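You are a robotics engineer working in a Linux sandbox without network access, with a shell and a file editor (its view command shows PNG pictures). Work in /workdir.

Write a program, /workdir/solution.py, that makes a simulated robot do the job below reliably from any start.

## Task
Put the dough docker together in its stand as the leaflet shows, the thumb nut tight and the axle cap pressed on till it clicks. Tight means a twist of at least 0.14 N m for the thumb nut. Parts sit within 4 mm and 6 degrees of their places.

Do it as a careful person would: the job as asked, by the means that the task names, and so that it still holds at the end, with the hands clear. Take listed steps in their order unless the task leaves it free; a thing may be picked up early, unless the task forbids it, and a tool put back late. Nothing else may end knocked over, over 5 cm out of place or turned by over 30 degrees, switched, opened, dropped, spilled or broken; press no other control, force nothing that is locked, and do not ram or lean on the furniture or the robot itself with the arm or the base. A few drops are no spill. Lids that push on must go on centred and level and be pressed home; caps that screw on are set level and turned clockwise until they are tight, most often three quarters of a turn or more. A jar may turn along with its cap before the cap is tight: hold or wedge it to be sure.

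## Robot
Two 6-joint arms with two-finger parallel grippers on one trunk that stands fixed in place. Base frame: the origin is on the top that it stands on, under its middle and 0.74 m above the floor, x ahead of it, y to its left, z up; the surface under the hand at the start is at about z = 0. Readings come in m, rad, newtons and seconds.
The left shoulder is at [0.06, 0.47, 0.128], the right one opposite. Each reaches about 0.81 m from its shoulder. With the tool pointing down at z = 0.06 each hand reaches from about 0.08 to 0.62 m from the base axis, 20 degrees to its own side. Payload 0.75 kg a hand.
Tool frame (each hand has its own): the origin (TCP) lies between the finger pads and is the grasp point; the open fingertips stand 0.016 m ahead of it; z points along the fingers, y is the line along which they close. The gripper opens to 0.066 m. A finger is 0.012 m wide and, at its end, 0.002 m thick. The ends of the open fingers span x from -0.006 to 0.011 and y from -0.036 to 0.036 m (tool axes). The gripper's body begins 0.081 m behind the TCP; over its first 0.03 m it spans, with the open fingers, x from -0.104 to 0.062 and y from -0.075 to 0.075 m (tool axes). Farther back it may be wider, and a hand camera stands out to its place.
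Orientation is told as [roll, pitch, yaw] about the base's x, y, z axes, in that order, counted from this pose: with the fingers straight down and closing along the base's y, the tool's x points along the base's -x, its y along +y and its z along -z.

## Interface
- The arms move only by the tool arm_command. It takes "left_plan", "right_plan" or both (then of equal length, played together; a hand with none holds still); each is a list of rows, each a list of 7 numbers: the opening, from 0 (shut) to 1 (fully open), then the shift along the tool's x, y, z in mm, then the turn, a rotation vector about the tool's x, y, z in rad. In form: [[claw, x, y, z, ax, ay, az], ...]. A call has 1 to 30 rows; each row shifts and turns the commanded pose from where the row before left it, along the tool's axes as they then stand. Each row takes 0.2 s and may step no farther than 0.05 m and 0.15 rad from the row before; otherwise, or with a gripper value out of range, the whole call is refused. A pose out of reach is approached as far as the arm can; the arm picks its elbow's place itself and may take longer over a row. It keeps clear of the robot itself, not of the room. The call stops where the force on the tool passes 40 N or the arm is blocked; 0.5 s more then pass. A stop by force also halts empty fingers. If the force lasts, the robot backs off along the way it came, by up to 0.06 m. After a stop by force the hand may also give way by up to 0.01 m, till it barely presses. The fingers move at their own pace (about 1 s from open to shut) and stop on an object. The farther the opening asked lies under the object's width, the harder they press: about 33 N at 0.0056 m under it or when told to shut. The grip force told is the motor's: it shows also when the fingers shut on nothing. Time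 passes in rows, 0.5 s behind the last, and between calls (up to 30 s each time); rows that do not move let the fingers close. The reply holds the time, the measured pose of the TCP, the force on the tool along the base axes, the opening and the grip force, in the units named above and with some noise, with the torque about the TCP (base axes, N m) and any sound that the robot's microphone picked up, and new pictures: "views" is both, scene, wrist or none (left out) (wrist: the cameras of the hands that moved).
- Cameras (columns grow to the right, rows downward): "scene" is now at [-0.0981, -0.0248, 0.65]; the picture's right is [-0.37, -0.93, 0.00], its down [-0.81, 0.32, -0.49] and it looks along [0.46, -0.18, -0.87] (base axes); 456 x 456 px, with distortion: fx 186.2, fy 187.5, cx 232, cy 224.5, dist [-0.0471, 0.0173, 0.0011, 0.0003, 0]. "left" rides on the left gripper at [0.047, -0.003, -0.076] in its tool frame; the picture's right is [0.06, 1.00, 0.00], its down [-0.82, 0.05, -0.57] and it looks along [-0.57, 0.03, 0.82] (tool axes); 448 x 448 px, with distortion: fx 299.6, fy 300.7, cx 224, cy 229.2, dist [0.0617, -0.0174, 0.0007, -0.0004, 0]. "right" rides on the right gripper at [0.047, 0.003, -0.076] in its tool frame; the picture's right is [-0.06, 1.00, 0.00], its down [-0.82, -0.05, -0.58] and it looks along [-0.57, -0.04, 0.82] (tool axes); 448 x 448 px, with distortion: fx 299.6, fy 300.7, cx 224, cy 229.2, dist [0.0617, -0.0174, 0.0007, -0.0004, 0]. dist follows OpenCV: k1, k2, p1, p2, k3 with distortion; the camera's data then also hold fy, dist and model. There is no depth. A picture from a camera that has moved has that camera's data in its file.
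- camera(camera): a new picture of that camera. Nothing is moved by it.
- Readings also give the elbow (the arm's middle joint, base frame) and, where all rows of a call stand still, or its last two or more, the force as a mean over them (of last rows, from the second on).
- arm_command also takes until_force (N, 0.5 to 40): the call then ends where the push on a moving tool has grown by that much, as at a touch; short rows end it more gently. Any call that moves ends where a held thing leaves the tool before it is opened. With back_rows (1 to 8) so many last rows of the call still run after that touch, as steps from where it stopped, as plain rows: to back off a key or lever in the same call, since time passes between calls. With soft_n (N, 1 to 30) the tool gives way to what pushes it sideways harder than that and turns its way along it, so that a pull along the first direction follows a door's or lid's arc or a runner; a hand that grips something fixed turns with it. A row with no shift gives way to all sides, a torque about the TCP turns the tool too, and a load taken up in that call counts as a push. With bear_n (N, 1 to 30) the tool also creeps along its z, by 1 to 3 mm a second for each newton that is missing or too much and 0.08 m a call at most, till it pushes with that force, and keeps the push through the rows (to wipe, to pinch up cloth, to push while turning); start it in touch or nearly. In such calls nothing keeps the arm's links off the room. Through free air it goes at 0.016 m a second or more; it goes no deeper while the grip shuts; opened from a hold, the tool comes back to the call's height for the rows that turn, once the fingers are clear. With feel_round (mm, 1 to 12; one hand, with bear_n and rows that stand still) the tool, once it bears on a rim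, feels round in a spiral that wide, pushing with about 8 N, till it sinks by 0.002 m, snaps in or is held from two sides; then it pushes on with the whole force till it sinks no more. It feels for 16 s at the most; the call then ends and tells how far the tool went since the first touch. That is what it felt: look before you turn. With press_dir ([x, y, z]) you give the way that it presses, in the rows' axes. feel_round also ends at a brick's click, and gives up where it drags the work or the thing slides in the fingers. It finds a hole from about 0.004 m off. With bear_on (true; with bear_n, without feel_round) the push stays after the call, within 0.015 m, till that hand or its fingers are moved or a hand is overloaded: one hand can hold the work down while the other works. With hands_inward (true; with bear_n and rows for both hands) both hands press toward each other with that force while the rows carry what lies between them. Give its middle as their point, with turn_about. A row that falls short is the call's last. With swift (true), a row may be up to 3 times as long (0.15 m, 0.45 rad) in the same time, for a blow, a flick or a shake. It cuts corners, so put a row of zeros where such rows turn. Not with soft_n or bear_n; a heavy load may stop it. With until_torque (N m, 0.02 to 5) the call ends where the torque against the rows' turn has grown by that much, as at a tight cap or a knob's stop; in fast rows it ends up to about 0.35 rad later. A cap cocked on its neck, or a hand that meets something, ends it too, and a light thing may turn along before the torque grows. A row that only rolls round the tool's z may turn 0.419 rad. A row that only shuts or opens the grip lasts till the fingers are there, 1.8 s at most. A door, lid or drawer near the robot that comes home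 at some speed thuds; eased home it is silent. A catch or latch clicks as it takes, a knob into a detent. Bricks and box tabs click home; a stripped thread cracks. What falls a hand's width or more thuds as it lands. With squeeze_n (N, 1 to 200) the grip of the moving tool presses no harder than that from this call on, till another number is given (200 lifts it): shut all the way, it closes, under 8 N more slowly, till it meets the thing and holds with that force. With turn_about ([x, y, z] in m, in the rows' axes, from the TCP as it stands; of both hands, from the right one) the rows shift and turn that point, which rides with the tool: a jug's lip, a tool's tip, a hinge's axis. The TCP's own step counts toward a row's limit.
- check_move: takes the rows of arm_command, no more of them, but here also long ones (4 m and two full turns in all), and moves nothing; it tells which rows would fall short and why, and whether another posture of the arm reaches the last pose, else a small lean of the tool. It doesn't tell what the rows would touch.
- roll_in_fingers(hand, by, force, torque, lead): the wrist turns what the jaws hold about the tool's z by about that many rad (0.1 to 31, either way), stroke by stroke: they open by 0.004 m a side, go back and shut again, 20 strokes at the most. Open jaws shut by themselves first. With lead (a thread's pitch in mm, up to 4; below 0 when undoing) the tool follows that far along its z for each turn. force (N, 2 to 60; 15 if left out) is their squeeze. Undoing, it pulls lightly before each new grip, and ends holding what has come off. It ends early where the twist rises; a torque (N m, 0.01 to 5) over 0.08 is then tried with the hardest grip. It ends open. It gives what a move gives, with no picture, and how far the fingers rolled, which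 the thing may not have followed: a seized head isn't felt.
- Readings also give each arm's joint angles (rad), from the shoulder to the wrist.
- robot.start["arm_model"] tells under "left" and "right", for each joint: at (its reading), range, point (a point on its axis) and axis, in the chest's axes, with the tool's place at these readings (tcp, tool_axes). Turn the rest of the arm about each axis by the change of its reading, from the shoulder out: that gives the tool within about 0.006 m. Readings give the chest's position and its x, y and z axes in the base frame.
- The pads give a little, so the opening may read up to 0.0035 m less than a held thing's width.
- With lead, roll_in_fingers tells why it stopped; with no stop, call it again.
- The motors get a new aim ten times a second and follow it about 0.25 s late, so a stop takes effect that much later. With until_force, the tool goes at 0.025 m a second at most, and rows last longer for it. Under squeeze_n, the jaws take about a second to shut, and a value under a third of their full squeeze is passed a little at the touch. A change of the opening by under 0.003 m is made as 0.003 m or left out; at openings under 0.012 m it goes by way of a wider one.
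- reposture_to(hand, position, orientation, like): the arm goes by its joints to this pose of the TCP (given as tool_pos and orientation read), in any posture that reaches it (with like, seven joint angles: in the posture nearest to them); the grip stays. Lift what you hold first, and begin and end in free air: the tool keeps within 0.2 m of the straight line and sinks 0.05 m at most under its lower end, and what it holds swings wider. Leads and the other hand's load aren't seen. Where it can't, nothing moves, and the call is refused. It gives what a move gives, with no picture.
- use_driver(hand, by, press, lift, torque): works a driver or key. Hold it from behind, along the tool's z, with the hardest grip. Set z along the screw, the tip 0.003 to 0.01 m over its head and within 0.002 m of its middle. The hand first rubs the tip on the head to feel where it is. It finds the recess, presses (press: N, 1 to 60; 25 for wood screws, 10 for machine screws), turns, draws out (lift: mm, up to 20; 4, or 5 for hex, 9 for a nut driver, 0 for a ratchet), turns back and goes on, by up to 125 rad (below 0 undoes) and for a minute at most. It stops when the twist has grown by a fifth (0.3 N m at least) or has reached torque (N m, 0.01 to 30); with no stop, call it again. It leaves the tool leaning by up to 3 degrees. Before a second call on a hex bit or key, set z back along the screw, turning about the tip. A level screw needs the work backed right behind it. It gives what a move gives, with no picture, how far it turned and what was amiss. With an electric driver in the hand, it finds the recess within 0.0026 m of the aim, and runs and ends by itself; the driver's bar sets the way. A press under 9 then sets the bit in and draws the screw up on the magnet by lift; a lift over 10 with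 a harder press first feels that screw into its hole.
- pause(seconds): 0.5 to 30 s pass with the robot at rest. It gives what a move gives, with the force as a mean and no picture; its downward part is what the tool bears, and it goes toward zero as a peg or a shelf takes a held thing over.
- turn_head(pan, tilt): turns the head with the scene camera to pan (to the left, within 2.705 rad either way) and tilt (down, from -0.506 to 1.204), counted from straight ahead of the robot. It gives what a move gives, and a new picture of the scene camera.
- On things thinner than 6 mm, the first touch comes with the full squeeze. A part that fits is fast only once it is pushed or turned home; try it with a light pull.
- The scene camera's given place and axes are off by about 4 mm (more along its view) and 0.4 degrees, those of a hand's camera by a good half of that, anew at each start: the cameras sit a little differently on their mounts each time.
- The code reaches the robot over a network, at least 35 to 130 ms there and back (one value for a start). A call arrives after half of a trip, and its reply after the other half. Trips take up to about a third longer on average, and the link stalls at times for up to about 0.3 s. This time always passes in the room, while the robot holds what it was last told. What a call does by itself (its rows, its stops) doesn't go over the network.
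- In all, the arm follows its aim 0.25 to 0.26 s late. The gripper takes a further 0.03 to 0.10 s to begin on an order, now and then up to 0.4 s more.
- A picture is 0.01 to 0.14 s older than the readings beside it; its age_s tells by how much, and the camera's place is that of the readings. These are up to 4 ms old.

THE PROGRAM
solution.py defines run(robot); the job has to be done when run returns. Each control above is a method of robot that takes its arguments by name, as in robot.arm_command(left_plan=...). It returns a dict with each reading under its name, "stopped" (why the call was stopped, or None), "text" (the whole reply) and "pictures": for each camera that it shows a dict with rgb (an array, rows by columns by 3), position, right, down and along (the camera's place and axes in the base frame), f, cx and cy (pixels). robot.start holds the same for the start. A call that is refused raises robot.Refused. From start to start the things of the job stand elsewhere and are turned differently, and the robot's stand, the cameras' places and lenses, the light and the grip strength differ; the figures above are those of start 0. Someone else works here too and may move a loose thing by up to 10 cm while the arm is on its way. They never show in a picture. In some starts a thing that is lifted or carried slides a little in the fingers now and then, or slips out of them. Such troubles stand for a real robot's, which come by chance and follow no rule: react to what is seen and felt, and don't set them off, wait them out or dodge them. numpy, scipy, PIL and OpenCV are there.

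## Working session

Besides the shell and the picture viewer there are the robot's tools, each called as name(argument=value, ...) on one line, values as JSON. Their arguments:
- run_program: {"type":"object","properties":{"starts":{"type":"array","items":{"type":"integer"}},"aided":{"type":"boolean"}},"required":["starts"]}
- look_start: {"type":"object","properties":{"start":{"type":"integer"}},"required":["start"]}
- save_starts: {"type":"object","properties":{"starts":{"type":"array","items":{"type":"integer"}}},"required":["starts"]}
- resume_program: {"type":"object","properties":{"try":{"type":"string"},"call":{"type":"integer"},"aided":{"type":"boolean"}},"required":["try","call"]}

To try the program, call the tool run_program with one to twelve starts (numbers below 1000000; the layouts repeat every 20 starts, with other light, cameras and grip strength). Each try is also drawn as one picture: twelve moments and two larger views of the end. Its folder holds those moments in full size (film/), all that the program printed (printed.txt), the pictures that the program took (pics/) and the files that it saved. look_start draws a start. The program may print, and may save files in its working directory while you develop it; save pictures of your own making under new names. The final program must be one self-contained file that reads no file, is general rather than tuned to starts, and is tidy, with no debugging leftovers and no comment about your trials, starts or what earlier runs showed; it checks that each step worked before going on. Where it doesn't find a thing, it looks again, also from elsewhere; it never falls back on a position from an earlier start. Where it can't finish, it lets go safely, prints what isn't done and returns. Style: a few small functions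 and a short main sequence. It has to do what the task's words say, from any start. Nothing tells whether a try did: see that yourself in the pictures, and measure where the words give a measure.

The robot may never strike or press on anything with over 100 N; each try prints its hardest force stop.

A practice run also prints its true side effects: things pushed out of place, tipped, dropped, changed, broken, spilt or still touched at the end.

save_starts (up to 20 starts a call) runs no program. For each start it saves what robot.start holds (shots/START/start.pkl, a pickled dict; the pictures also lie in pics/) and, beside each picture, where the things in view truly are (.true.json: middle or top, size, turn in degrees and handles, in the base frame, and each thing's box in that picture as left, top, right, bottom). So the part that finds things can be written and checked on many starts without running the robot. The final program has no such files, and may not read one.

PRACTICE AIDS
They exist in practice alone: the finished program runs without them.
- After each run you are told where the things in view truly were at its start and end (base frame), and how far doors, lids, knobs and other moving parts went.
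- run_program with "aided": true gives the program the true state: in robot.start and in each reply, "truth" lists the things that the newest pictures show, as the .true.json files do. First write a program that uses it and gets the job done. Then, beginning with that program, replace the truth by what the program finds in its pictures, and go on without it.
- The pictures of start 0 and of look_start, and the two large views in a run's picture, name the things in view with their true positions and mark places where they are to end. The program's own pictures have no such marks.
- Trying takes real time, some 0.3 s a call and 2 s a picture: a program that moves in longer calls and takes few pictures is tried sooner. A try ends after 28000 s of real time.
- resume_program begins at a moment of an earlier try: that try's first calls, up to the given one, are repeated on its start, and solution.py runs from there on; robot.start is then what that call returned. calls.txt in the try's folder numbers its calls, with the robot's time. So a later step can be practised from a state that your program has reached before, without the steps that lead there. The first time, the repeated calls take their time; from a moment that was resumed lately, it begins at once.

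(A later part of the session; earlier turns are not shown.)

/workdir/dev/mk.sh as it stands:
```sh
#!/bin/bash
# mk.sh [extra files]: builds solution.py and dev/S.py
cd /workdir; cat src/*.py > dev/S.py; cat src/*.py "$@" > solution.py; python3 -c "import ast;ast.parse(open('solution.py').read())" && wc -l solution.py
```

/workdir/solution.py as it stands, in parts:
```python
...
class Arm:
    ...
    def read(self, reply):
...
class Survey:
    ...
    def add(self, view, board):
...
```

```bash
cd /workdir; cat src/e_*.py src/f_*.py src/g_*.py
```

```text
# ---------------------------------------------------------------- calibration

ERROR_SIZE = np.r_[0.015, 0.01, 0.01, 0.05, 0.05, 0.05, 0.006, 0.004, 0.002, [0.001] * 3, [0.004] * 3]


def find_camera(arm, view):
    """Finds how the camera sits on the gripper, from the outline of the open fingers."""
    def fingers(eye):
        rows = []
        for side in (1, -1):
            corners = finger_corners(view.gap, side)[::-side]
            rows += [edge(0.9 * a + 0.1 * b, 0.1 * a + 0.9 * b, 12 if norm(a - b) < 0.02 else 32, -DARKER)
                     for a, b in zip(corners, corners[1:])]
        return np.vstack(rows)

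    bare = View(view.picture)
    bare.camera = arm.mount
    shifts = np.vstack([grid(0.008, 0.0007) + z * Z for z in np.arange(-0.006, 0.007, 0.002)])
    pose, share, _ = fit([bare], fingers, search([bare], fingers, Pose(), shifts), [0.003] * 3 + [0.004] * 3, (5, 3, 2, 1.5))
    if share > 0.6:
        arm.mount = pose.inverse() @ arm.mount
    return share > 0.6


class Survey:
    """The rings on their pegs serve as marks from which the errors of both arms are worked out."""

    def __init__(self, arms):
        self.arms, self.kinds, self.marks, self.sights = arms, [], np.zeros((0, 3)), []

    def match(self, kind, place, within):
        gaps = np.where(np.array(self.kinds, str) == kind, norm((self.marks - place)[:, :2]), 1)
        return int(np.argmin(gaps)) if np.any(gaps < within) else None

    def add(self, view, board):
        seen = []
        for kind in ('wheel', 'disc', 'spacer'):
            top, eye = PEG_SEAT + HEIGHT[kind], view.camera.p
            for place in rings_in(view, kind, top, board.p, 0.34):
                place = eye + (place - eye) * (top - eye[2]) / (place[2] - eye[2])
                if norm(place - eye) < 0.42 and on_board(board, place, 0.02):
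                    seen.append((kind, place))
        shifts = [0 * Z] + [mark - place for _, place in seen for mark in self.marks if norm(mark - place) < 0.045]
        shift = max(shifts, key=lambda s: sum(self.match(k, p + s, 0.015) is not None for k, p in seen) - 20 * norm(s))
        marks = []
        for kind, place in seen:
            if self.match(kind, place + shift, 0.025) is None:
                self.kinds.append(kind)
                self.marks = np.vstack([self.marks, place + shift])
            marks.append(self.match(kind, place + shift, 0.025))
        if seen:
            self.sights.append((view, marks, view.project(np.array([place for _, place in seen]))))
            self.adjust()

    def adjust(self, rounds=5):
        tops, cameras = PEG_SEAT + np.array([HEIGHT[kind] for kind in self.kinds]), {}

        def camera(view, error):
            key = id(view), error.tobytes()
            if key not in cameras:
                cameras[key] = view.arm.pose(view.q, error * ERROR_SIZE) @ view.arm.mount
            return cameras[key]

        def misfit(x):
            errors, marks = dict(zip(self.arms, x[:30].reshape(2, 15))), x[30:].reshape(-1, 3) / 100
            off = [view.project(marks[which], camera(view, errors[view.arm])) - pixels for view, which, pixels in self.sights]
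            off = np.r_[np.concatenate(off).ravel() / 0.3, (marks[:, 2] - tops) / 0.0003]
            return np.r_[x[:30], off / (1 + (off / 3) ** 2) ** 0.25]

        start = np.concatenate([arm.error / ERROR_SIZE for arm in self.arms] + [self.marks.ravel() * 100])
        result = least_squares(misfit, start, max_nfev=rounds)
        self.marks, self.spread = result.x[30:].reshape(-1, 3) / 100, 0.3 * np.median(np.abs(result.fun[30:]))
        for arm, error in zip(self.arms, result.x[:30].reshape(2, 15)):
            arm.error = error * ERROR_SIZE


BOARD_SIZE = np.array([0.32, 0.62])


def on_board(board, place, margin=0.0):
    return np.all(np.abs(board.inverse() @ place)[..., :2] < BOARD_SIZE / 2 + margin, -1)


def board_in(view):
    """The blue board in a picture of the scene camera, its x pointing away from the robot."""
    points, colours, _ = from_above(view, BOARD_TOP, 0.3 * X, 0.6, 0.003)
    count, labels, stats, _ = cv2.connectedComponentsWithStats(np.uint8(likeness('board', colours) * (colours[..., 2] > 60) > 0.8))
    if count < 2:
        return None
    patch = points[labels == 1 + np.argmax(stats[1:, cv2.CC_STAT_AREA])]
    middle, size, angle = cv2.minAreaRect(np.float32(patch[:, :2]))
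    if np.abs(np.sort(size) - BOARD_SIZE).max() > 0.04:
        return None
    return Pose([*middle, BOARD_TOP], turn(wrap(np.radians(angle + 90 * (size[0] > size[1])), np.pi) * Z))


# ---------------------------------------------------------------- keeping clear

BODY = np.array([[[-0.04, -0.075, -0.135], [0.062, 0.075, -0.081]], [[-0.104, -0.035, -0.14], [0, 0.035, -0.081]]])
FINGER_BOXES = np.array([[[-0.005, 0, 0.005], [0.011, 0.005, 0.017]], [[-0.013, 0, -0.015], [0.014, 0.015, 0.005]],
                         [[-0.025, 0, -0.045], [0.02, 0.026, -0.015]], [[-0.035, 0, -0.081], [0.025, 0.04, -0.045]]])
LOAD = np.array([[[-0.025, -0.03, -0.005], [0.03, 0.03, 0.025]]])


def balls(points, radius):
    points = np.atleast_2d(points)
    return np.c_[points, np.full(len(points), radius)]


def clearance(arm, q, things, gap=FULL_GAP, load=False):
    """The least room between an arm and a set of balls, or between its gripper's body and the board."""
    tool, places = arm.pose(q), arm.links(q)[1]
    finger = FINGER_BOXES + gap / 2 * Y
    boxes = np.vstack([BODY, finger, np.sort(finger * [1, -1, 1], axis=1)] + [LOAD] * load)
    local = (tool.inverse() @ things[:, :3])[:, None]
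    room = [(norm(local - np.clip(local, boxes[:, 0], boxes[:, 1])).min(1) - things[:, 3]).min()]
    for a, b in ((places[2], places[3]), (places[3], tool @ (-0.14 * Z))):
        along = np.clip((things[:, :3] - a) @ (b - a) / norm(b - a) ** 2, 0, 1)
        room.append((norm(things[:, :3] - a - along[:, None] * (b - a)) - things[:, 3]).min() - 0.035)
    room.append(tool.p[2] + np.min((boxes if load else BODY) * tool.R[2], axis=1).sum(1).min() - BOARD_TOP)
    return min(room)


def arm_balls(arm):
    tool, places = arm.pose(), arm.links(arm.q)[1]
    return np.vstack([balls(between(places[2], places[3], 10), 0.04), balls(between(places[3], tool @ (-0.05 * Z), 6), 0.04),
                      balls(tool @ np.array([[-0.07, 0, -0.11], [0.02, 0.04, -0.11], [0.02, -0.04, -0.11]]), 0.045),
                      balls(tool @ between(-arm.gap / 2 * Y, arm.gap / 2 * Y, 3), 0.02)])


def pole_balls():
    return np.vstack([balls(between(0 * Z, 0.04 * Z, 3), 0.048), balls(between(0.08 * Z, [-0.08, 0, 0.6], 25), 0.034)])


def leaflet_balls(board):
    """The leaflet leans back from a line behind the board."""
    foot, slope = np.array([BOARD_SIZE[0] / 2 + 0.04, 0, -BOARD_TOP]), np.array([0.14, 0, 0.265])
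    lines = [(foot + share * slope, min(0.07 * share, 0.012)) for share in np.linspace(0, 1, 22) ** 1.3]
    return np.vstack([balls(board @ between(line - 0.21 * Y, line + 0.21 * Y, 28 if size > 0.01 else 56), size) for line, size in lines])


def stand_balls(stand):
    post = [between([x, -0.096, 0], [x, -0.096, 0.086], 10) for x in (-0.012, 0, 0.012)]
    plate = [between([x, -0.11, -0.008], [x, 0.11, -0.008], 18) for x in np.linspace(-0.028, 0.028, 5)]
    return balls(stand @ np.vstack(post + plate + [between([0, 0.02, 0.006], [0, 0.08, 0.006], 6)]), 0.009)


def frame_balls(frame):
    corners = [TIP * Z, 0 * Z, -BAR * Y, on_handle(BAR), on_handle(HANDLE_START)]
    wire = np.vstack([between(a, b, 14) for a, b in zip(corners, corners[1:])])
    return np.vstack([balls(frame @ wire, WIRE), balls(frame @ between(on_handle(HANDLE_START + 0.01), on_handle(HANDLE_END - 0.01), 10), HANDLE_RADIUS)])


def part_balls(kind, pose):
    size, height = PIN_REACH if kind == 'wheel' else RADIUS[kind], HEIGHT[kind] / 2
    return balls(pose @ np.vstack([rim(size - height, -height, 10)[:, :3], -height * Z]), height)



# ---------------------------------------------------------------- the work place

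ORDER = ['disc'] + ['wheel', 'spacer'] * 4 + ['wheel', 'disc', 'nut', 'cap']
SPARE_PEG = 0.0675 * X  # from a disc's peg
# Survey views: the point looked at on the board (y toward the arm's side), the hand's height, lean, spin and sway.
SURVEY = [(-0.04, 0.22, 0.21, 0.2, 0.0, 0.0), (-0.04, 0.22, 0.17, 0.0, 1.3, 0.25), (-0.04, 0.22, 0.16, 0.45, 2.6, -0.2),
          (-0.04, 0.22, 0.19, -0.1, -1.3, -0.2), (-0.04, 0.22, 0.16, 0.5, -2.6, 0.2), (0.03, 0.22, 0.16, -0.2, 0.3, 0.0),
          (-0.06, 0.1, 0.22, 0.4, -2.7, 0.0), (-0.05, -0.08, 0.21, 0.3, 0.0, 0.0), (0.04, 0.0, 0.19, 0.25, 1.0, 0.0),
          (-0.07, 0.0, 0.2, 0.4, 2.7, 0.0)]
# Lean, spin and sway of the hand for looking at one point from several sides.
SIDES = [(0.3, 0.0, -0.4), (0.3, 0.0, 0.4), (0.0, 0.0, 0.0), (0.5, 0.0, 0.0), (0.3, 2.6, 0.0), (-0.2, 0.0, 0.35),
         (-0.2, 0.0, -0.35), (0.6, -2.6, 0.3), (0.6, 0.0, 0.5), (-0.4, 0.0, 0.0)]


class Bench:
    """The two arms and what is known of the things in front of them."""

    def __init__(self, robot):
        self.robot = robot
        self.arms = self.left, self.right = Arm(robot, 'left'), Arm(robot, 'right')
        self.board = self.stand = self.frame = None
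        self.loose = []  # kind and pose of each part that lies about
        self.pegs, self.snags = [], []  # places of the board's pegs, and where the fingers have met something
        self.stack = []  # the kinds that are on the axle
        self.last_seen = None  # where a part that is missed was last
        self.lifted_from = None  # the tool's pose where it took the frame
        self.clicks = 0  # how many had been heard before the newest part came to the axle
        self.round = 0  # counts the failures, so that each new attempt differs

    def other(self, arm):
        return self.right if arm is self.left else self.left

    def by_reach(self, place):
        return sorted(self.arms, key=lambda arm: bool(arm.load) + norm(place - arm.shoulder))

    def on_axle(self, place):
        local = self.frame.inverse() @ place if self.frame else -Z
        return norm(local[:2]) < 0.02 and COLLAR_TOP < local[2] < TIP + 0.025

    def cap_clicked(self):
        return sum(arm.clicks for arm in self.arms) > self.clicks

    def forget(self, pose):
        self.loose, self.last_seen = [part for part in self.loose if part[1] is not pose], pose.p

    def parts(self, without=None):
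        """Balls that fill the frame and the parts."""
        found = [np.zeros((0, 4))] + [part_balls(kind, pose) for kind, pose in self.loose if pose is not without]
        if self.frame and without is not self.frame:
            found.append(frame_balls(self.frame))
            found += [part_balls(kind, self.frame @ Pose(stack_top(self.stack[:i + 1]) * Z)) for i, kind in enumerate(self.stack)]
        return np.vstack(found)

    def obstacles(self, arm, without=None):
        found = [pole_balls(), self.parts(without)] + [balls(peg, 0.004) for peg in self.pegs + self.snags]
        if self.other(arm).load:
            found.append(arm_balls(self.other(arm)))
        if self.board:
            found.append(leaflet_balls(self.board))
        if self.stand:
            found.append(stand_balls(self.stand))
        return np.vstack(found)

    def routes(self, arm, end):
        """Lists of postures to pass on the way to another: none, then higher ones, then random ones."""
        yield []
        ends = [(arm.pose(q), q) for q in (arm.q, end)]
        for height in (0.1, 0.16, 0.22, 0.27, 0.31):
            stops = [arm.joints(pose + (height - pose.p[2]) * Z, q) for pose, q in ends if pose.p[2] < height]
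            stops = [q for q in stops if q is not None]
            yield stops
            for share in (0.25, 0.6) * (height > 0.2):
                yield [q + share * (arm.rest() - q) * [0, 1, 1, 0, 0, 0] for q in stops or (arm.q, end)]
        chance = np.random.default_rng(self.round)
        for _ in range(300):
            yield [np.clip(q + chance.normal(size=6) * 0.3 - 0.2 * np.eye(6)[1], JOINT_LOW, JOINT_HIGH) for q in (arm.q, end)]

    def go(self, arm, end):
        """Takes an arm through free air to a posture, on a way that keeps clear."""
        things = np.vstack([self.obstacles(arm), arm_balls(self.other(arm))])

        def room(q):
            return clearance(arm, q, things, arm.gap, bool(arm.load))

        ends = [(arm.pose(q).p, room(q) - 0.003) for q in (arm.q, end)]
        for stops in self.routes(arm, end):
            legs = list(zip([arm.q] + stops, stops + [end]))
            if all(room(q) > min(0.022, *(own + 0.2 * max(norm(arm.pose(q).p - place) - 0.02, 0) for place, own in ends))
                   for a, b in legs for q in arm.arc(a, b, 0.5)):
                return arm.follow([q for a, b in legs for q in arm.arc(a, b) + [b]][:-1])
        raise Failed(f'there is no free way for the {arm.name} arm')

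    def park(self, arm):
        if norm(arm.q - arm.rest()) > 0.1:
            self.go(arm, arm.rest())

    def travel(self, arm, goal):
        """Takes a hand to a pose; the other makes way unless it holds something."""
        end = arm.joints(goal)
        if end is None:
            raise Failed(f'the {arm.name} arm cannot reach that far')
        if not self.other(arm).load:
            self.park(self.other(arm))
        self.go(arm, end)

    def look_at(self, arm, target, height, lean, spin, sway):
        """A picture of a point, or None if the hand cannot get there."""
        R = arm.downward(target, lean, spin, sway)
        sight, lens = R @ [-0.3, 0, 0.95], R @ arm.mount.p
        goal = Pose(target - lens + sight * (height - target[2] + lens[2]) / sight[2], R)
        q = arm.joints(goal)
        if q is None or clearance(arm, q, self.obstacles(arm)) < 0.022:
            return None
        self.travel(arm, goal)
        return arm.look()

    def look_round(self, arm, target, height, count=3, first=0):
        """Pictures of a point from several sides."""
        if arm.claw < 1:
            arm.grip(FULL_GAP)
        views, sides = [], np.roll(SIDES, -first, 0)
        for more, side in product((0, 0.06, 0.12), sides):
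            view = len(views) < count and self.look_at(arm, target, height + more, *side)
            views += [view] * bool(view)
        return views

    def find_board(self):
        for pan, tilt in ((-0.1, 1.1), (0.3, 0.9), (-0.5, 0.9), (0.0, 0.7)):
            self.board = board_in(View(self.robot.turn_head(pan=pan, tilt=tilt)['pictures']['scene']))
            if self.board:
                return
        raise Failed('the board is not to be seen')

    def survey(self):
        """Calibrates the arms and finds the rings, the stand and the frame."""
        for arm in self.arms:
            self.park(arm)
        self.find_board()
        survey, views = Survey(self.arms), []
        for arm in self.arms:
            known = False
            for x, y, height, lean, spin, sway in np.roll(SURVEY, self.round, 0):
                target = self.board @ [x, y * arm.side, 0.02]
                view = self.look_at(arm, target, height + 0.01 * self.round, lean, -spin * arm.side, -sway * arm.side)
                if view and not known:
                    known = find_camera(arm, view)
                    view = View(view.picture, arm)
                if view and known:
                    views.append(view)
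                    survey.add(view, self.board)
            if sum(view.arm is arm for view, _, _ in survey.sights) < 6:
                raise Failed(f'the {arm.name} hand does not see the rings')
        survey.adjust(30)
        print('survey %.2f' % survey.spread, len(survey.kinds), len(survey.sights))  # dbg
        if survey.spread > 0.3:
            raise Failed('the pictures do not agree')
        for view in views:
            view.camera = view.arm.pose(view.q) @ view.arm.mount
        self.loose = [(kind, with_pins(views, Pose(mark)) if kind == 'wheel' else Pose(mark))
                      for i, (kind, mark) in enumerate(zip(survey.kinds, survey.marks))
                      if sum(i in marks for _, marks, _ in survey.sights) > 1]
        self.pegs = [np.r_[(pose.p + self.board.R @ shift)[:2], BOARD_TOP + 0.011]
                     for kind, pose in self.loose for shift in [0 * X] + [SPARE_PEG] * (kind == 'disc')]
        views = [view for view in views if norm((view.camera.p - self.board.p)[:2]) < 0.22]
        self.stand, self.frame = stand_in(views, self.board), frame_in(views, self.board)

    def sweep(self, start, height):
        """Pictures of the board and the table round it, from a place outward, each with the point looked at."""
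        targets = [self.board @ [x, y, 0] for x in (-0.2, -0.02, 0.16) for y in np.linspace(-0.36, 0.36, 5)]
        for target in [np.r_[start[:2], BOARD_TOP]] + sorted(targets, key=lambda target: norm(target - start)):
            for view in self.look_round(self.by_reach(target)[0], target, height, 1, 2 + self.round):
                yield view, target

    def find(self, name, finder, start, middle=0 * Z):
        """The pose of the stand or the frame, looked for anew."""
        for view, _ in self.sweep(start, 0.27):
            rough = finder([view], self.board)
            pose = rough and finder(self.look_round(view.arm, rough @ middle, 0.25, 4, self.round), self.board)
            print(' find', name, rough and desc(rough), pose and desc(pose))  # dbg
            if pose:
                return pose
        raise Failed(f'the {name} is not to be seen')

    def locate(self, kind, near):
        """Looks closely at a place and notes the part that lies there, if any."""
        views = self.look_round(self.by_reach(near)[0], near, 0.13, first=self.round)
        if len(views) < 2:
            return None
        pose, share = part_in(views, kind, near)
        gaps = [norm(centre_of(kind, pose) - centre_of(*part)) for part in self.loose]
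        print(' locate', kind, (near * 1000).round(), desc(pose), 'share %.2f colour %.2f' % (share, coloured(views, kind, pose)), len(views))  # dbg
        if share < 0.45 or coloured(views, kind, pose) < 0.5 or min(gaps, default=1) < 0.008 or self.on_axle(pose.p):
            return None
        self.loose.append((kind, pose))
        return pose

    def search(self, kind):
        """Looks for a part that is not yet known."""
        tried = []
        for view, target in self.sweep(self.board @ [0.12, -0.22, 0] if self.last_seen is None else self.last_seen, 0.2):
            things = self.parts()
            for spot in spots(view, kind, BOARD_TOP + HEIGHT[kind], target, 0.16)[:4]:
                aside = norm(np.cross(things[:, :3] - spot, unit(view.camera.p - spot))) - things[:, 3]
                if np.all(aside > 0.004 + 0.014 * (kind == 'wheel')) and all(norm(spot - other) > 0.02 for other in tried):
                    tried.append(spot)
                    if self.locate(kind, spot):
                        return
        raise Failed(f'a {kind} is not to be seen')

    def find_parts(self):
        for kind in ORDER[len(self.stack):]:
            while sum(other == kind for other, _ in self.loose) < ORDER[len(self.stack):].count(kind):
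                self.search(kind)
```

```bash
cd /workdir; cat src/h_*.py src/i_*.py
```

```text
# ---------------------------------------------------------------- seating the frame

def frame_grip(bench, arm):
    """The tool's pose on the handle that leaves most room on the whole way into the stand."""
    things, seat, options = bench.obstacles(arm, bench.frame), bench.stand @ SEAT, []
    for face, roll, lean, flip, distance in product((1, -1), (0.0, 0.17), (0.0, 0.15, 0.3, 0.45), (1, -1), (0.09, 0.105)):
        R = turn((roll - np.pi / 2) * face * Y) @ turn(lean * X) @ turn(np.pi * Y) @ turn(flip * np.pi / 2 * Z)
        grip = Pose(on_handle(distance), R) @ Pose([-0.003, 0, -0.008 - 0.014 * roll])
        poses = [frame @ grip for frame in (bench.frame + 0.13 * Z, seat + 0.06 * Z, seat)] + [seat @ grip @ Pose(-0.03 * Z)]
        q = arm.joints(bench.frame @ grip)
        path = None if q is None else arm.chain(q, poses, 0.04)
        room = min(clearance(arm, q, things, 0.036) for q in [q] + path) if path else 0
        if room > 0.002:
            options.append((min(room, 0.027) - 0.01 * roll - 0.003 * lean - 0.05 * distance, grip))
    return max(options, key=lambda option: option[0], default=(0, None))[1]


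def take_frame(bench):
    """Takes the frame by its handle and lifts it. Gives the arm that holds it."""
    for arm in bench.by_reach(bench.frame @ HANDLE_MIDDLE):
        grip = frame_grip(bench, arm)
        if grip:
            break
    else:
        raise Failed('there is no room to take the frame')
    goal = bench.frame @ grip
    arm.grip(0.037)
    bench.travel(arm, goal @ Pose(-0.07 * Z))
    view = arm.look()
    seen, share, _ = fit([view], upright_frame, bench.frame, [0.001, 0.002, 0.002, 0.01, 0.002, 0.002])
    along = seen @ between(on_handle(HANDLE_START + 0.005), on_handle(HANDLE_END - 0.005), 12)
    red = np.sum(likeness('cap', view.colour(along)) * view.shows(along)) / max(view.shows(along).sum(), 4)
    print('grip', arm.name, desc(grip), 'frame', desc(bench.frame), desc(seen), 'share %.2f red %.2f' % (share, red))  # dbg
    if share < 0.35 or red < 0.6 or norm(seen @ grip.p - goal.p) > 0.004:
        raise Failed('the frame is not where it was')
    arm.ease(goal @ Pose(-0.012 * Z), 0 * Z, 0.01 * goal.R[:, 2])
    arm.creep(goal, 0 * Z, arm.way)
    arm.grip(0)
    if abs(arm.gap - 2 * HANDLE_RADIUS + 0.001) > 0.003:
        raise Failed('the fingers have missed the handle')
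    arm.load = 'frame', arm.pose().inverse() @ bench.frame
    bench.last_seen, bench.lifted_from, bench.frame = goal.p, arm.pose(), None
    arm.move(arm.pose() + 0.03 * Z, 0.01)
    arm.move(arm.pose() + min(0.1, 0.16 - arm.pose().p[2]) * Z)
    return arm


def side_views(bench, arm):
    """Pictures of the stand from two or three sides."""
    target = bench.stand @ SEAT @ [0, -0.04, 0.06]
    views = [bench.look_at(arm, target, 0.25, lean, 0, sway) for lean, sway in ((0.45, -0.4), (0.4, 0.0), (0.3, 0.4))]
    views = [view for view in views if view]
    return views if len(views) > 1 else bench.look_round(arm, target, 0.27)


def watch_stand(bench, arm):
    """Measures the stand again, or finds it anew if it has been moved. Gives the pictures."""
    for _ in range(2):
        views = side_views(bench, arm)
        stand, share, _ = fit(views, stand_shape, bench.stand, [0.004, 0.004, 0.0005, 0, 0, 0.04], (6, 4, 3, 2, 1.5))
        print('stand', desc(bench.stand), desc(stand), 'share %.2f' % share, len(views))  # dbg
        bench.stand = stand if share > 0.5 else bench.find('stand', stand_in, bench.stand.p)
        if share > 0.5:
            return views
    raise Failed('the stand is not to be seen')


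def upright_frame_in(views, guess):
    """The frame near a pose, or None."""
    pose, share, _ = refit(views, upright_frame, guess, [0.002] * 3 + [0.02] * 3, tries=20)
    print(' frame', desc(guess.inverse() @ pose), 'share %.2f' % share)  # dbg
    if share < 0.6:
        pose, share, _ = refit(views, upright_frame, guess, [0.006] * 3 + [0.1] * 3, (12, 8, 5, 3, 2, 1.5), 60)
        print(' frame', desc(guess.inverse() @ pose), 'share %.2f' % share)  # dbg
    return pose if share > 0.55 else None


def lower_frame(bench, arm):
    """Brings the held frame over the stand, has the other hand look at both, and sets it in."""
    for _ in range(4):
        watch_stand(bench, bench.other(arm))
        seat = bench.stand @ SEAT
        arm.move((seat + 0.06 * Z) @ arm.load[1].inverse())
        arm.move((seat + 0.028 * Z) @ arm.load[1].inverse(), 0.008)
        bench.frame = arm.pose() @ arm.load[1]
        frame = upright_frame_in(watch_stand(bench, bench.other(arm)) + [arm.look()], bench.frame)
        if not frame:
            raise Failed('the frame is not to be seen in the hand')
        seat, held = bench.stand @ SEAT, arm.pose().inverse() @ frame
        arm.load = 'frame', held
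        if norm(frame.p - seat.p - 0.028 * Z) < 0.012:
            arm.ease((seat + 0.015 * Z) @ held.inverse(), held.p, -0.008 * Z)
            arm.creep((seat + 0.001 * Z) @ held.inverse(), held.p, arm.way)
            print('at', desc(seat.inverse() @ arm.pose() @ held))  # dbg
            if norm(arm.pose() @ held.p - seat.p) < 0.006:
                bench.frame = seat
                arm.release()
                return arm.move(arm.pose() @ Pose(-0.03 * Z), 0.01)
        arm.move(arm.pose() + 0.04 * Z, 0.01)
    raise Failed('the frame does not go into the stand')


def is_seated(bench, arm):
    """Looks whether the frame is in the stand, and notes how it is there."""
    views = watch_stand(bench, arm)
    bench.frame = upright_frame_in(views, bench.stand @ SEAT)
    if not bench.frame:
        return False
    off = (bench.stand @ SEAT).inverse() @ bench.frame
    print('seated', desc(off))  # dbg
    return norm(off.p) < 0.004 and abs(off.R[2, 1]) < 0.03 and norm(turn_of(off.R)) < 0.11


def seat_frame(bench):
    bench.stand = bench.stand or bench.find('stand', stand_in, bench.board.p)
    if bench.round and is_seated(bench, bench.left):
        return
    start = bench.board.p if bench.last_seen is None else bench.last_seen
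    bench.frame = bench.frame or bench.find('frame', frame_in, start, HANDLE_MIDDLE / 2 + 0.04 * Z)
    arm = take_frame(bench)
    lower_frame(bench, arm)
    if not is_seated(bench, bench.other(arm)):
        raise Failed('the frame does not sit in the stand')


# ---------------------------------------------------------------- taking parts and setting them down

HOLD = {'disc': (0.003, 0, 0.01), 'spacer': (0.003, 0, 0.01), 'wheel': (0.0015, 0, 0.007), 'nut': (0.002, 0, 0.0125), 'cap': (0.003, 0, 0.013)}
RING_LEAN = 0.48  # the hand's camera then looks straight down through the hole
GOOD_LEANS = (0.0, 0.25, RING_LEAN, 0.8)  # a part that is held so can be brought onto the axle


def leaning(yaw, lean=0.0):
    """Axes of a tool that points down and toward a heading, its camera uppermost."""
    return turn(yaw * Z) @ turn((np.pi - lean) * Y) @ turn(np.pi * Z)


def fingertips(gap):
    return np.array([[x, side * (gap / 2 + 0.002), z] for x, z in ((-0.002, 0.0168), (0.009, 0.0174)) for side in (1, -1)])


def above_ground(bench, points):
    return np.min(points[:, 2] - BOARD_TOP * on_board(bench.board, points, 0.005))


def strain(q):
    """How awkward a posture is: near the joints' ends, stretched or with a straight wrist."""
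    margins = np.r_[q - JOINT_LOW, JOINT_HIGH - q + [0, 0, 0.25, 0, 0, 0], q[2] - 0.4, abs(q[4]) - 0.2]
    return np.sum(np.clip(0.5 - margins, 0, None) ** 2) + 0.02 * q[3] ** 2


def best_way(bench, arm, options, gap, without=None):
    """Of some lists of poses, each with a cost, the one that the arm goes through best, or None."""
    things, best = bench.obstacles(arm, without), (np.inf, None)
    for cost, poses in sorted(options, key=lambda option: option[0]):
        q = arm.joints(poses[0]) if cost < best[0] else None
        path = None if q is None else arm.chain(q, poses[1:], 0.03)
        if path is not None and np.all(([q] + path < JOINT_HIGH - 0.04) & ([q] + path > JOINT_LOW + 0.04)):
            room = min(clearance(arm, q, things, gap) for q in [q] + path)
            cost += max(strain(q) for q in [q] + path) + 0.02 * norm(q - arm.q) + 30 * max(0.025 - room, 0) + 200 * max(0.008 - room, 0)
            best = (cost, poses) if room > 0.002 and cost < best[0] else best
    return best[1]


def opening(kind):
    return 0.065 if kind == 'wheel' else 2 * RADIUS[kind] + 0.012


def grasps(bench, kind, pose):
    """The ways to come down on a part and take it by its rim, each with a cost."""
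    centre, hold = centre_of(kind, pose), np.array(HOLD[kind])
    pegged = pose.R[2, 2] > 0.99 and centre[2] - HEIGHT[kind] / 2 > BOARD_TOP + 0.005
    axes = pose.R if kind == 'wheel' else swing(Z, pose.R[:, 2]) @ turn(heading(pose.R[:, 2]) * Z)
    yaws = np.arange(0, 2 * np.pi - 0.01, np.pi / (5 if kind == 'wheel' else 10))
    for yaw, lean in product(yaws, GOOD_LEANS + tuple(np.arange(0.95, 6.1, 0.15))):
        tool = Pose(centre, axes @ leaning(yaw, lean)) @ Pose(-hold)
        tool = tool + max(0.0015 - above_ground(bench, tool @ fingertips(opening(kind))), 0) * Z
        if tool.R[2, 2] < -0.6 and abs(tool.R[2, 1]) < 0.3 and (tool.inverse() @ centre)[2] < 0.0155:
            cost = 0.8 * abs(lean - RING_LEAN * pegged) if lean in GOOD_LEANS else 2 + abs(wrap(lean))
            yield cost + 2 * abs(tool.R[2, 1]), [tool + 0.05 * Z, tool]


def measure_load(arm, views):
    """Finds how the part lies in the fingers."""
    kind, held = arm.load
    views, shape = [view.in_hand() for view in views], {'cap': solid(kind), 'nut': close_nut}.get(kind) or close_ring(kind)
    near = fit(views, shape, held, [0.001, 0.001, 0.0005, 0.015, 0.015, 0], (4, 2, 1.5, 1))
    far = refit(views, shape, held, [0.002, 0.002, 0.0015, 0.08, 0.08, 0], (8, 4, 2, 1.5, 1), 20)
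    arm.load = kind, (far if far[1] > near[1] + 0.15 else near)[0]
    print('  load', desc(held.inverse() @ arm.load[1]), 'share %.2f %.2f' % (near[1], far[1]))  # dbg


def pick(bench, kind, pose):
    """Takes a part that lies about. Gives the arm that holds it."""
    options, gap = list(grasps(bench, kind, pose)), opening(kind)
    if kind == 'cap':  # it is about as tall as wide, so that at need it can be taken askew
        options += [(cost + 3, poses) for cost, poses in grasps(bench, kind, Pose(centre_of(kind, pose) + HEIGHT[kind] / 2 * Z))]
    for arm in bench.by_reach(pose.p):
        way = best_way(bench, arm, options, gap, pose)
        if way:
            break
    else:
        bench.forget(pose)
        bench.snags = []
        raise Failed(f'there is no room to take the {kind}')
    arm.grip(gap)
    bench.travel(arm, way[0])
    view = arm.look()
    bench.forget(pose)
    seen, share, _ = fit([view], solid(kind), pose, [0.001, 0.001, 0.0005, 0, 0, 0])
    print(' pick', kind, arm.name, 'lean %.2f' % np.arccos(-way[1].R[:, 2] @ pose.R[:, 2] * .9999), 'seen %.2f colour %.2f' % (share, coloured([view], kind, seen)), ((seen.p - pose.p) * 1000).round(1))  # dbg
    if share + 0.3 * coloured([view], kind, seen) < 0.55 or norm(seen.p - pose.p) > 0.003:
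        raise Failed(f'the {kind} is not where it was')
    goal = way[1] + (seen.p - pose.p) * [1, 1, 0]
    hold = goal.inverse() @ centre_of(kind, seen)
    arm.ease(goal + 0.012 * Z, hold, -0.008 * Z)
    arm.creep(goal, hold, arm.way)
    if arm.pose().p[2] > goal.p[2] + 0.0015:
        arm.creep(goal, hold, arm.way)
    print('  off', ((arm.pose() @ hold - goal @ hold) * 1000).round(1))  # dbg
    if arm.pose().p[2] < goal.p[2] + 0.004:
        arm.grip(0)
    if not 1.6 * RADIUS[kind] < arm.gap < gap - 0.009:
        bench.snags += list(arm.pose() @ fingertips(arm.gap)) * (arm.gap > gap - 0.009)
        raise Failed(f'the fingers have missed the {kind}')
    held = arm.pose().inverse() @ seen
    arm.load = kind, held + -centre_of(kind, held)[1] * Y
    arm.move(arm.pose() + 0.012 * Z, 0.004)
    arm.move(arm.pose() + 0.04 * Z)
    return arm


def put_down(bench, arm):
    """Sets the held part on a free spot of the board: upright if the hand can, else on its side."""
    (kind, held), things, options = arm.load, bench.obstacles(arm), []
    spot = max(bench.board @ (grid(0.05, 0.025) + [0.05, -0.04, 0]),
               key=lambda spot: min(np.min(norm((things[:, :3] - spot)[:, :2])[things[:, 2] < 0.1]), 0.1) - 0.1 * norm(spot - arm.shoulder))
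    body = held @ np.vstack([rim(PIN_REACH if kind == 'wheel' else RADIUS[kind], z, 24)[:, :3] for z in (0, -HEIGHT[kind])])
    for yaw, lean in product(np.arange(12) * np.pi / 6, np.arange(-0.9, 0.7, 0.05)):
        tool = Pose(spot, leaning(yaw, lean)) @ Pose(-centre_of(kind, held))
        tool = tool + (0.0008 - above_ground(bench, tool @ np.vstack([body, fingertips(arm.gap)]))) * Z
        upright = (tool @ held).R[2, 2]
        tilt = np.arccos(np.clip(upright if kind == 'cap' else abs(upright), -1, 1))
        if tilt < 0.3 or abs(tilt - np.pi / 2) < 0.25:
            options.append((3 * min(tilt, 0.7 + abs(tilt - np.pi / 2)), [tool + 0.04 * Z, tool]))
    way = best_way(bench, arm, options, arm.gap + 0.012)
    if not way:
        raise Failed(f'there is no room to set the {kind} down')
    print(' put down', kind, desc(way[1] @ held))  # dbg
    bench.travel(arm, way[0])
    arm.ease(way[1] + 0.008 * Z, held.p, -0.008 * Z)
    arm.creep(way[1], held.p, arm.way)
    arm.release()
    arm.move(arm.pose() + 0.04 * Z, 0.01)
    bench.last_seen = spot


def fetch(bench, kind):
    """Finds and takes a part, turning it upright on the board first if need be. Gives the arm that holds it."""
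    for _ in range(5):
        bench.find_parts()
        poses = [pose for other, pose in bench.loose if other == kind]
        arm = pick(bench, kind, min(poses, key=lambda pose: norm(pose.p - bench.by_reach(pose.p)[0].shoulder)))
        axis = arm.load[1].R[:, 2]
        if -0.1 < np.arctan2(axis[0], -axis[2]) < 0.9 and abs(axis[1]) < 0.15:
            measure_load(arm, [arm.look()])
            return arm
        put_down(bench, arm)
    raise Failed(f'the {kind} cannot be turned upright')
```

```bash
cd /workdir; cat src/j_*.py src/k_*.py; cat dev/log.py dev/full.py dev/state.py
```

```text
# ---------------------------------------------------------------- putting parts on the axle

PITCH, THREAD_LENGTH, CAP_DEPTH = 0.00125, 0.008, 0.010
TIGHT, FIRM = 0.3, 0.24  # twists as read, with about 0.06 N m of the wrist's friction in them
FINGERTIPS = np.array([0.0034, 0, 0.017])


def place_of(kinds):
    """The height on the axle at which the top of the last of some parts belongs."""
    return TIP + HEIGHT['cap'] - CAP_DEPTH if kinds[-1] == 'cap' else stack_top(kinds)


def note_tip(bench, tip):
    """Notes how the frame leans in its stand."""
    seat = bench.stand @ SEAT
    bench.frame = Pose(tip, swing(Z, unit(tip - seat.p)) @ seat.R) @ Pose(-TIP * Z)


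def sight_axle(bench, arm, station, hider, new=None):
    """Finds the axle in two pictures, taken from both sides of a pose on the frame past a point of the tool.

    A new part may be on it. Gives the pictures.
    """
    tops = [(bench.stack[-1], place_of(bench.stack))] if bench.stack else []
    if new:
        tops += [(new, place_of(bench.stack + [new]) + more) for more in (0, THREAD_LENGTH / 2, THREAD_LENGTH)[:3 if new == 'nut' else 1]]
    for attempt in range(3):
        tool = bench.frame @ station + 0.006 * attempt * Z
        sight = tool.R @ (hider - arm.mount.p)
        shadow, aside = sight * [1, 1, 0] * 0.025 / -sight[2], (0.042 - 0.005 * attempt) * unit(tool.R[:, 0] * [1, 1, 0])
        if norm(arm.pose().p - tool.p) > 0.06 or norm(turn_of(arm.pose().R.T @ tool.R)) > 0.3 or attempt:
            bench.travel(arm, tool + (0.018 * Z - aside - shadow))
        views = []
        for side in (-1, 1):
            arm.move(tool + (side * aside - shadow), 0.015)
            views.append(arm.look())
        tip, clear = tip_in(views, bench.stand @ SEAT, tops)
        if 'cap' in (new, *bench.stack):
            capped = tip_in(views, bench.stand @ SEAT, [('cap', place_of(ORDER))], False)
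            tip, clear = capped if coloured(views, 'cap', Pose(capped[0] + 0.007 * Z)) > 0.5 else (tip, clear)
        print('  tip', ((tip - bench.stand @ SEAT @ (TIP * Z)) * 1000).round(1), round(clear, 2))  # dbg
        if clear > 0.47:
            note_tip(bench, tip)
            return views
        if attempt == 1:
            bench.go(arm, arm.rest())
            watch_stand(bench, bench.other(arm))
            bench.frame = bench.stand @ SEAT
    raise Failed('the axle is not to be seen')


def thread(bench, arm, depth):
    """Brings the hole of the held part onto the axle and slides it down by some depth."""
    def at(height):
        return Pose((TIP + HEIGHT[kind] + height) * Z, spin) @ arm.load[1].inverse()

    kind, options = arm.load[0], []
    for yaw in np.arange(10) * np.pi / 5:
        spin = turn(yaw * Z)
        options.append((0, [bench.frame @ at(0.02), bench.frame @ at(-depth)]))
    way = best_way(bench, arm, options, arm.gap, bench.frame)
    if not way:
        raise Failed('there is no room to reach the axle')
    spin = (bench.frame.inverse() @ way[0] @ arm.load[1]).R
    for _ in range(5):
        measure_load(arm, sight_axle(bench, arm, at(0.012), arm.load[1].p))
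        mouth = arm.load[1] @ (-HEIGHT[kind] * Z)
        arm.ease(bench.frame @ at(0.002), mouth, -0.008 * Z)
        before = bench.frame.inverse() @ arm.pose() @ mouth - TIP * Z  # dbg
        arm.creep(bench.frame @ at(-0.009), mouth, arm.way)
        inside = TIP - (bench.frame.inverse() @ arm.pose() @ mouth)[2]
        print('  before', (before * 1000).round(1), 'inside %.1f' % (inside * 1000))  # dbg
        if inside > 0.0045:
            arm.load = None
            if depth > 0.01:
                arm.move(arm.pose() + (inside - depth) * bench.frame.R[:, 2], 0.006)
            return mouth
        arm.move(arm.pose() + 0.014 * Z, 0.005)
    raise Failed(f'the {kind} does not go onto the axle')


def rise(bench, arm):
    """Opens the fingers and takes them up past the axle's tip."""
    arm.release()
    arm.move(arm.pose() + max(TIP + 0.04 - (bench.frame.inverse() @ arm.pose()).p[2], 0.02) * bench.frame.R[:, 2], 0.012)


def over_axle(bench, arm, height, lean, gap):
    """The best pose for a tool at some height over the axle's tip."""
    tip = bench.frame @ (TIP * Z)
    way = best_way(bench, arm, [(0, [Pose(tip + height * Z, leaning(yaw, lean))]) for yaw in np.arange(20) * np.pi / 10], gap)
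    if not way:
        raise Failed('there is no room over the axle')
    return way[0]


def height_off(bench, arm, kind):
    """How far a new part on the axle is above its place, or None if it is not to be seen there."""
    arm.grip(0.05)
    views = sight_axle(bench, arm, bench.frame.inverse() @ over_axle(bench, arm, 0.045, RING_LEAN, 0.05), 0.01 * Z, kind)
    top = place_of(bench.stack + [kind])
    fits = [fit(views, on_top(kind), bench.frame @ Pose((top + more) * Z), [0.001, 0.001, 0.002, 0, 0, 0], (3, 2, 1.5))
            for more in (0, 0.004, 0.008)[:3 if kind in ('nut', 'cap') else 1]]
    pose, share, _ = max(fits, key=lambda result: result[1])
    off = bench.frame.inverse() @ pose.p - top * Z
    under = coloured(views, bench.stack[-1], bench.frame @ Pose(stack_top(bench.stack) * Z)) if bench.stack else 0
    print('  on axle', kind, (off * 1000).round(1), 'share %.2f colour %.2f under %.2f' % (share, coloured(views, kind, pose), under))  # dbg
    if kind == 'wheel':
        return 0 if coloured(views, kind, pose) > 0.5 > under else None
    return off[2] if share + 0.5 * coloured(views, kind, pose) > 0.7 else None


def nut_grip(bench, arm, height):
    """The tool's pose on the nut, with the fingers closing along the line on which the frame can rock."""
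    grip = bench.frame @ Pose((place_of(ORDER[:-1]) + height + 0.0075) * Z)
    return min((grip @ Pose(R=leaning(yaw)) for yaw in (np.pi / 2, -np.pi / 2)), key=lambda goal: abs(arm.inverse(goal)[5] + 1.2))


def grip_nut(arm, goal):
    for _ in range(3):
        if norm(arm.pose().p - goal.p) > 0.0018:
            arm.move(goal, 0.004)
    if arm.pose().p[2] < goal.p[2] + 0.004:
        arm.grip(0)
    if abs(arm.gap - 2 * RADIUS['nut'] + 0.0015) > 0.003:
        raise Failed('the fingers have missed the nut')


def take_nut(bench, arm, height):
    """Takes the nut where it is on the axle and sets the frame upright by it."""
    goal = nut_grip(bench, arm, height)
    arm.grip(FULL_GAP)
    bench.travel(arm, goal + 0.045 * Z)
    arm.move(goal + 0.006 * Z, 0.006)
    grip_nut(arm, goal)
    seat = bench.stand @ SEAT
    note_tip(bench, seat @ (seat.inverse() @ bench.frame @ (TIP * Z) * [0, 1, 1]))
    for _ in range(2):
        arm.move(nut_grip(bench, arm, height), 0.003)


def tighten(arm):
    """Turns the held nut on in small steps till it is tight, or firm when the fingers begin to slip. Tells if it is."""
    def twist():
        return -arm.pose().R[:, 2] @ arm.send([np.zeros(6)])[arm.name + '_ft_torque']

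    most = 0
    for _ in range(30):
        arm.send([[0, 0, 0, 0, 0, 0.02]])
        now = twist()
        now = np.mean([twist() for _ in range(3)]) if now > 0.18 else now
        most = max(most, now)
        print('   step q6 %.3f T %.3f' % (arm.q[5], now), arm.gap)  # dbg
        if most > TIGHT or most > max(FIRM, now + 0.04):
            break
    return most > FIRM


def screw_nut(bench, arm, height):
    """Turns the nut down in half turns, then tight."""
    take_nut(bench, arm, height)
    snug = height < 0.001
    for _ in range(24):
        start = arm.q[5]
        if snug and tighten(arm):
            return
        step = [0, 0, 0.05 * PITCH * 1000 / (2 * np.pi), 0, 0, 0.05]
        snug = bool(arm.send([step] * int(min(2.9 - arm.q[5], np.pi) / 0.05), until_torque=0.1)['stopped'])
        height = max(height - (arm.q[5] - start) * PITCH / (2 * np.pi), 0)
        print('  stroke %.2f..%.2f' % (start, arm.q[5]), desc((bench.stand @ SEAT).inverse() @ arm.pose())[:20], 'height %.1f' % (height * 1000), arm.gap)  # dbg
        if arm.gap < 0.024:
            raise Failed('the nut has slipped from the fingers')
        goal = nut_grip(bench, arm, height)
        arm.grip(0.056)
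        arm.follow(arm.arc(arm.q, np.r_[arm.q[:5], arm.inverse(goal)[5] - arm.error[5]], 2))
        grip_nut(arm, goal)
    raise Failed('the nut does not get tight')


def press_home(bench, arm, point, forces):
    """Presses down the axle with a point of the tool, harder each time, till there is a click."""
    for force in forces:
        if not bench.cap_clicked():
            arm.press(point, -force * bench.frame.R[:, 2])


def press_cap(bench, arm, height):
    """Presses the cap, which stands on the axle, with the tips of the shut fingers."""
    arm.grip(0)
    top = over_axle(bench, arm, HEIGHT['cap'] - CAP_DEPTH + height + 0.03, 0.0, 0.0) + -0.03 * Z
    goal = top @ Pose(-FINGERTIPS)
    bench.travel(arm, goal + 0.03 * Z)
    arm.ease(goal + 0.005 * Z, FINGERTIPS, -0.008 * Z)
    arm.creep(goal + -0.001 * Z, FINGERTIPS, arm.way)
    press_home(bench, arm, FINGERTIPS, (6, 13, 20))
    arm.move(arm.pose() + 0.025 * Z, 0.01)


def put_on(bench, kind):
    """Fetches a part and lets it down the axle. Gives the arm that did so."""
    arm, room = fetch(bench, kind), TIP - stack_top(bench.stack)
    depth = {'nut': room - THREAD_LENGTH, 'cap': CAP_DEPTH}.get(kind) or min(0.055 + HEIGHT[kind], room - 0.005)
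    bench.clicks = sum(arm.clicks for arm in bench.arms)
    mouth = thread(bench, arm, depth)
    if kind == 'cap':
        press_home(bench, arm, mouth, (5, 8, 11))
    rise(bench, arm)
    return arm


def add_part(bench, kind):
    """Puts the next part on the axle. After a mishap it first looks whether the part is there already."""
    arm = bench.by_reach(bench.frame.p)[0]
    off = height_off(bench, arm, kind) if bench.round else None
    if off is None:
        arm = put_on(bench, kind)
        off = height_off(bench, arm, kind)
    if off is not None and kind == 'nut':
        screw_nut(bench, arm, off)
        rise(bench, arm)
        off = height_off(bench, arm, kind)
    if off is not None and kind == 'cap' and not bench.cap_clicked():
        press_cap(bench, arm, off)
        off = height_off(bench, arm, kind)
    if off is None or abs(off) > 0.003:
        raise Failed(f'the {kind} is not in its place')
    bench.stack.append(kind)


def set_upright(bench):
    """Straightens the frame if it leans in its stand."""
    arm, seat = bench.by_reach(bench.frame.p)[0], bench.stand @ SEAT
    for attempt in range(4):
        if attempt or bench.round:
            arm.grip(0.05)
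            sight_axle(bench, arm, bench.frame.inverse() @ over_axle(bench, arm, 0.045, RING_LEAN, 0.05), 0.01 * Z)
        if norm(bench.frame @ (TIP * Z) - seat @ (TIP * Z)) < 0.003:
            return
        take_nut(bench, arm, 0)
        rise(bench, arm)
    raise Failed('the frame leans in its stand')


# ---------------------------------------------------------------- the job

def free_hand(bench, arm):
    """Sets down what a hand holds and lifts it clear."""
    if arm.load and arm.load[0] == 'frame':
        arm.move(arm.pose() + 0.04 * Z, 0.01)
        arm.move(bench.lifted_from + 0.1 * Z)
        arm.move(bench.lifted_from + 0.002 * Z, 0.01)
        bench.frame = None
    elif arm.load and arm.gap > 0.01:
        arm.move(arm.pose() + 0.02 * Z, 0.01)
        return put_down(bench, arm)
    elif bench.on_axle(arm.pose().p):
        return rise(bench, arm)
    if arm.claw == 0 or arm.pose().p[2] < 0.1:
        bench.last_seen = arm.pose().p
        arm.release()
        arm.move(arm.pose() + 0.04 * Z, 0.01)


def let_go(bench):
    for arm in bench.arms:
        try:
            free_hand(bench, arm)
        except (Failed, bench.robot.Refused) as mishap:
            print(f'Trouble in freeing the {arm.name} hand: {mishap}')


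def persist(bench, step, *arguments):
    """Tries a step till it has worked."""
    for bench.round in range(7):
        try:
            return step(bench, *arguments)
        except (Failed, bench.robot.Refused) as mishap:
            print(f'Trouble: {mishap}')
            let_go(bench)
    raise Failed


def run(robot):
    bench = Bench(robot)
    steps = [('surveying the board', Bench.survey), ('finding the parts', Bench.find_parts), ('seating the frame', seat_frame)]
    steps += [(f'putting on part {i + 1} ({kind})', add_part, kind) for i, kind in enumerate(ORDER)]
    steps += [('setting the frame upright', set_upright)]
    try:
        while steps:
            persist(bench, *steps[0][1:])
            steps.pop(0)
    except Failed:
        print('Not done: ' + ', '.join(step[0] for step in steps))
    for arm in bench.arms:
        try:
            persist(bench, Bench.park, arm)
        except Failed:
            print(f'Not done: taking the {arm.name} arm away')

import pickle, traceback, base64, time
np.set_printoptions(precision=4, suppress=True, linewidth=200)
class Spy:
    def __init__(s, robot):
        s._r = robot; s.start = robot.start; s.Refused = robot.Refused; s.log = [('start', {}, robot.start)]; s.marks = {}
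    def __getattr__(s, name):
        def f(**k):
            t0 = time.time(); r = getattr(s._r, name)(**k); s.log.append((name, k, r)); r['real'] = (t0, time.time())
            if r.get('stopped'): print('  [%d] stopped:' % (len(s.log) - 1), r['stopped'][:100])
            for l in r['text'].split('\n'):
                if not l.startswith(('left_', 'right_', 'chest', 'head pan', 'time', 'left joints allow', 'right joints allow', 'stops so far')) and l.strip() and l not in (r.get('stopped') or ''):
                    print('  [%d]' % (len(s.log) - 1), l[:150])
            return r
        return f
    def mark(s, name, bench):
        s.marks[name] = (len(s.log) - 1, pack(bench)); print('mark', name, len(s.log) - 1, 't=%.0f' % s.log[-1][2].get('time', 0))
    def save(s, extra=None): pickle.dump((s.log, (s.marks, extra)), open('log.pkl', 'wb'))
def flat(o):
    if isinstance(o, Pose): return ('Pose', o.p.copy(), o.R.copy())
    if isinstance(o, (list, tuple)): return type(o)(flat(x) for x in o)
    if isinstance(o, dict): return {k: flat(v) for k, v in o.items()}
    return o.copy() if isinstance(o, np.ndarray) else o
def unflat(o):
    if isinstance(o, tuple) and len(o) == 3 and isinstance(o[0], str) and o[0] == 'Pose': return Pose(o[1], o[2])
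    if isinstance(o, (list, tuple)): return type(o)(unflat(x) for x in o)
    if isinstance(o, dict): return {k: unflat(v) for k, v in o.items()}
    return o
def pack(bench):
    return flat(({k: v for k, v in vars(bench).items() if k not in ('robot', 'arms', 'left', 'right')},
                 [{k: v for k, v in vars(a).items() if k not in ('robot', 'reply')} for a in bench.arms]))
def unpack(robot, state):
    b, arms = unflat(state); bench = Bench.__new__(Bench); vars(bench).update(b); bench.robot = robot
    bench.arms = bench.left, bench.right = Arm.__new__(Arm), Arm.__new__(Arm)
    for a, d in zip(bench.arms, arms):
        vars(a).update(d); a.robot = robot; a.reply = robot.start
    return bench
STATE = None
def begin(robot):
    robot = Spy(robot)
    return robot, unpack(robot, pickle.loads(base64.b64decode(STATE))) if STATE else Bench(robot)
def desc(p): return '%s %s' % ((p.p * 1000).round(1), np.degrees(turn_of(p.R)).round(1))
_persist = persist
def persist(bench, step, *arguments):
    r = _persist(bench, step, *arguments)
    if step is not Bench.park: bench.robot.mark({'add_part': 'ring%d' % len(bench.stack), 'seat_frame': 'frame'}.get(step.__name__, step.__name__), bench)
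    return r
_run, _Bench = run, Bench
def run(robot):
    global Bench
    robot, bench = begin(robot)
    try:
        steps = [(Bench.survey,), (Bench.find_parts,), (seat_frame,)] + [(add_part, k) for k in ORDER] + [(set_upright,)]
        if STATE: steps = steps[(3 + len(bench.stack) if bench.frame and bench.frame.R[2, 2] > .9 else 1):]
        try:
            for s in steps: persist(bench, *s)
            print('ALL DONE')
        except Failed:
            print('NOT DONE', s)
        for arm in bench.arms: persist(bench, Bench.park, arm)
    except Exception:
        print(traceback.format_exc()[-900:])
    robot.save()
    print('=' * 2000)
# state.py run mark -> tmp/state.py ; prints the call number
import sys,pickle,base64
log,(marks,_)=pickle.load(open(f'/workdir/runs/{sys.argv[1]}/log.pkl','rb'))
n,st=marks[sys.argv[2]]
open('/workdir/tmp/state.py','w').write('STATE = %r\n'%base64.b64encode(pickle.dumps(st)).decode())
total=sum(1 for l in open(f'/workdir/runs/{sys.argv[1]}/calls.txt') if l.strip()[:1].isdigit())
print('call',n,'of',len(log)-1,'calls.txt has',total)
```

```bash
cd /workdir; cat > dev/names.py <<'E'
# names.py file: undefined globals and unused top-level names
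import sys, ast, builtins, symtable, re
src = open(sys.argv[1]).read()
top = symtable.symtable(src, 'x', 'exec')
defined = {s.get_name() for s in top.get_symbols() if s.is_assigned() or s.is_imported() or s.is_namespace()}
used = set()
def walk(t):
    for s in t.get_symbols():
        if s.is_referenced() and (s.is_global() or t is top):
            used.add(s.get_name())
            if s.get_name() not in defined and not hasattr(builtins, s.get_name()): print('undefined', s.get_name(), 'in', t.get_name())
        if t is not top and t.get_type() == 'function' and s.is_local() and s.is_assigned() and not s.is_referenced() and s.get_name() != '_' and not any(s.get_name() in [x.get_name() for x in c.get_symbols() if x.is_free()] for c in t.get_children()):
            print('unused local', s.get_name(), 'in', t.get_name())
    for c in t.get_children(): walk(c)
walk(top)
print('unused', defined - used)
tree = ast.parse(src)
attrs = {n.attr for n in ast.walk(tree) if isinstance(n, ast.Attribute) and isinstance(n.ctx, ast.Load)}
for c in tree.body:
    if isinstance(c, ast.ClassDef):
        for f in c.body:
            if isinstance(f, ast.FunctionDef) and f.name not in attrs and not f.name.startswith('__'): print('unused method', c.name, f.name)
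E
cat > dev/final.sh <<'E'
#!/bin/bash
cd /workdir; cat src/*.py | grep -v '# dbg$' > solution.py; python3 dev/names.py solution.py; wc -l solution.py
E
chmod +x dev/final.sh; dev/final.sh; dev/mk.sh dev/log.py dev/full.py; python3 dev/names.py solution.py
```

```text
unused local points in oblong_in
unused local labels in oblong_in
unused local middle in frame_in
unused local errors in misfit
unused local foot in leaflet_balls
unused local slope in leaflet_balls
unused local share in routes
unused local chance in routes
unused local tip in over_axle
unused {'run'}
1649 solution.py
1734 solution.py
unused local points in oblong_in
unused local labels in oblong_in
unused local middle in frame_in
unused local errors in misfit
unused local foot in leaflet_balls
unused local slope in leaflet_balls
unused local share in routes
unused local chance in routes
unused local tip in over_axle
unused {'_run', '_Bench'}
```

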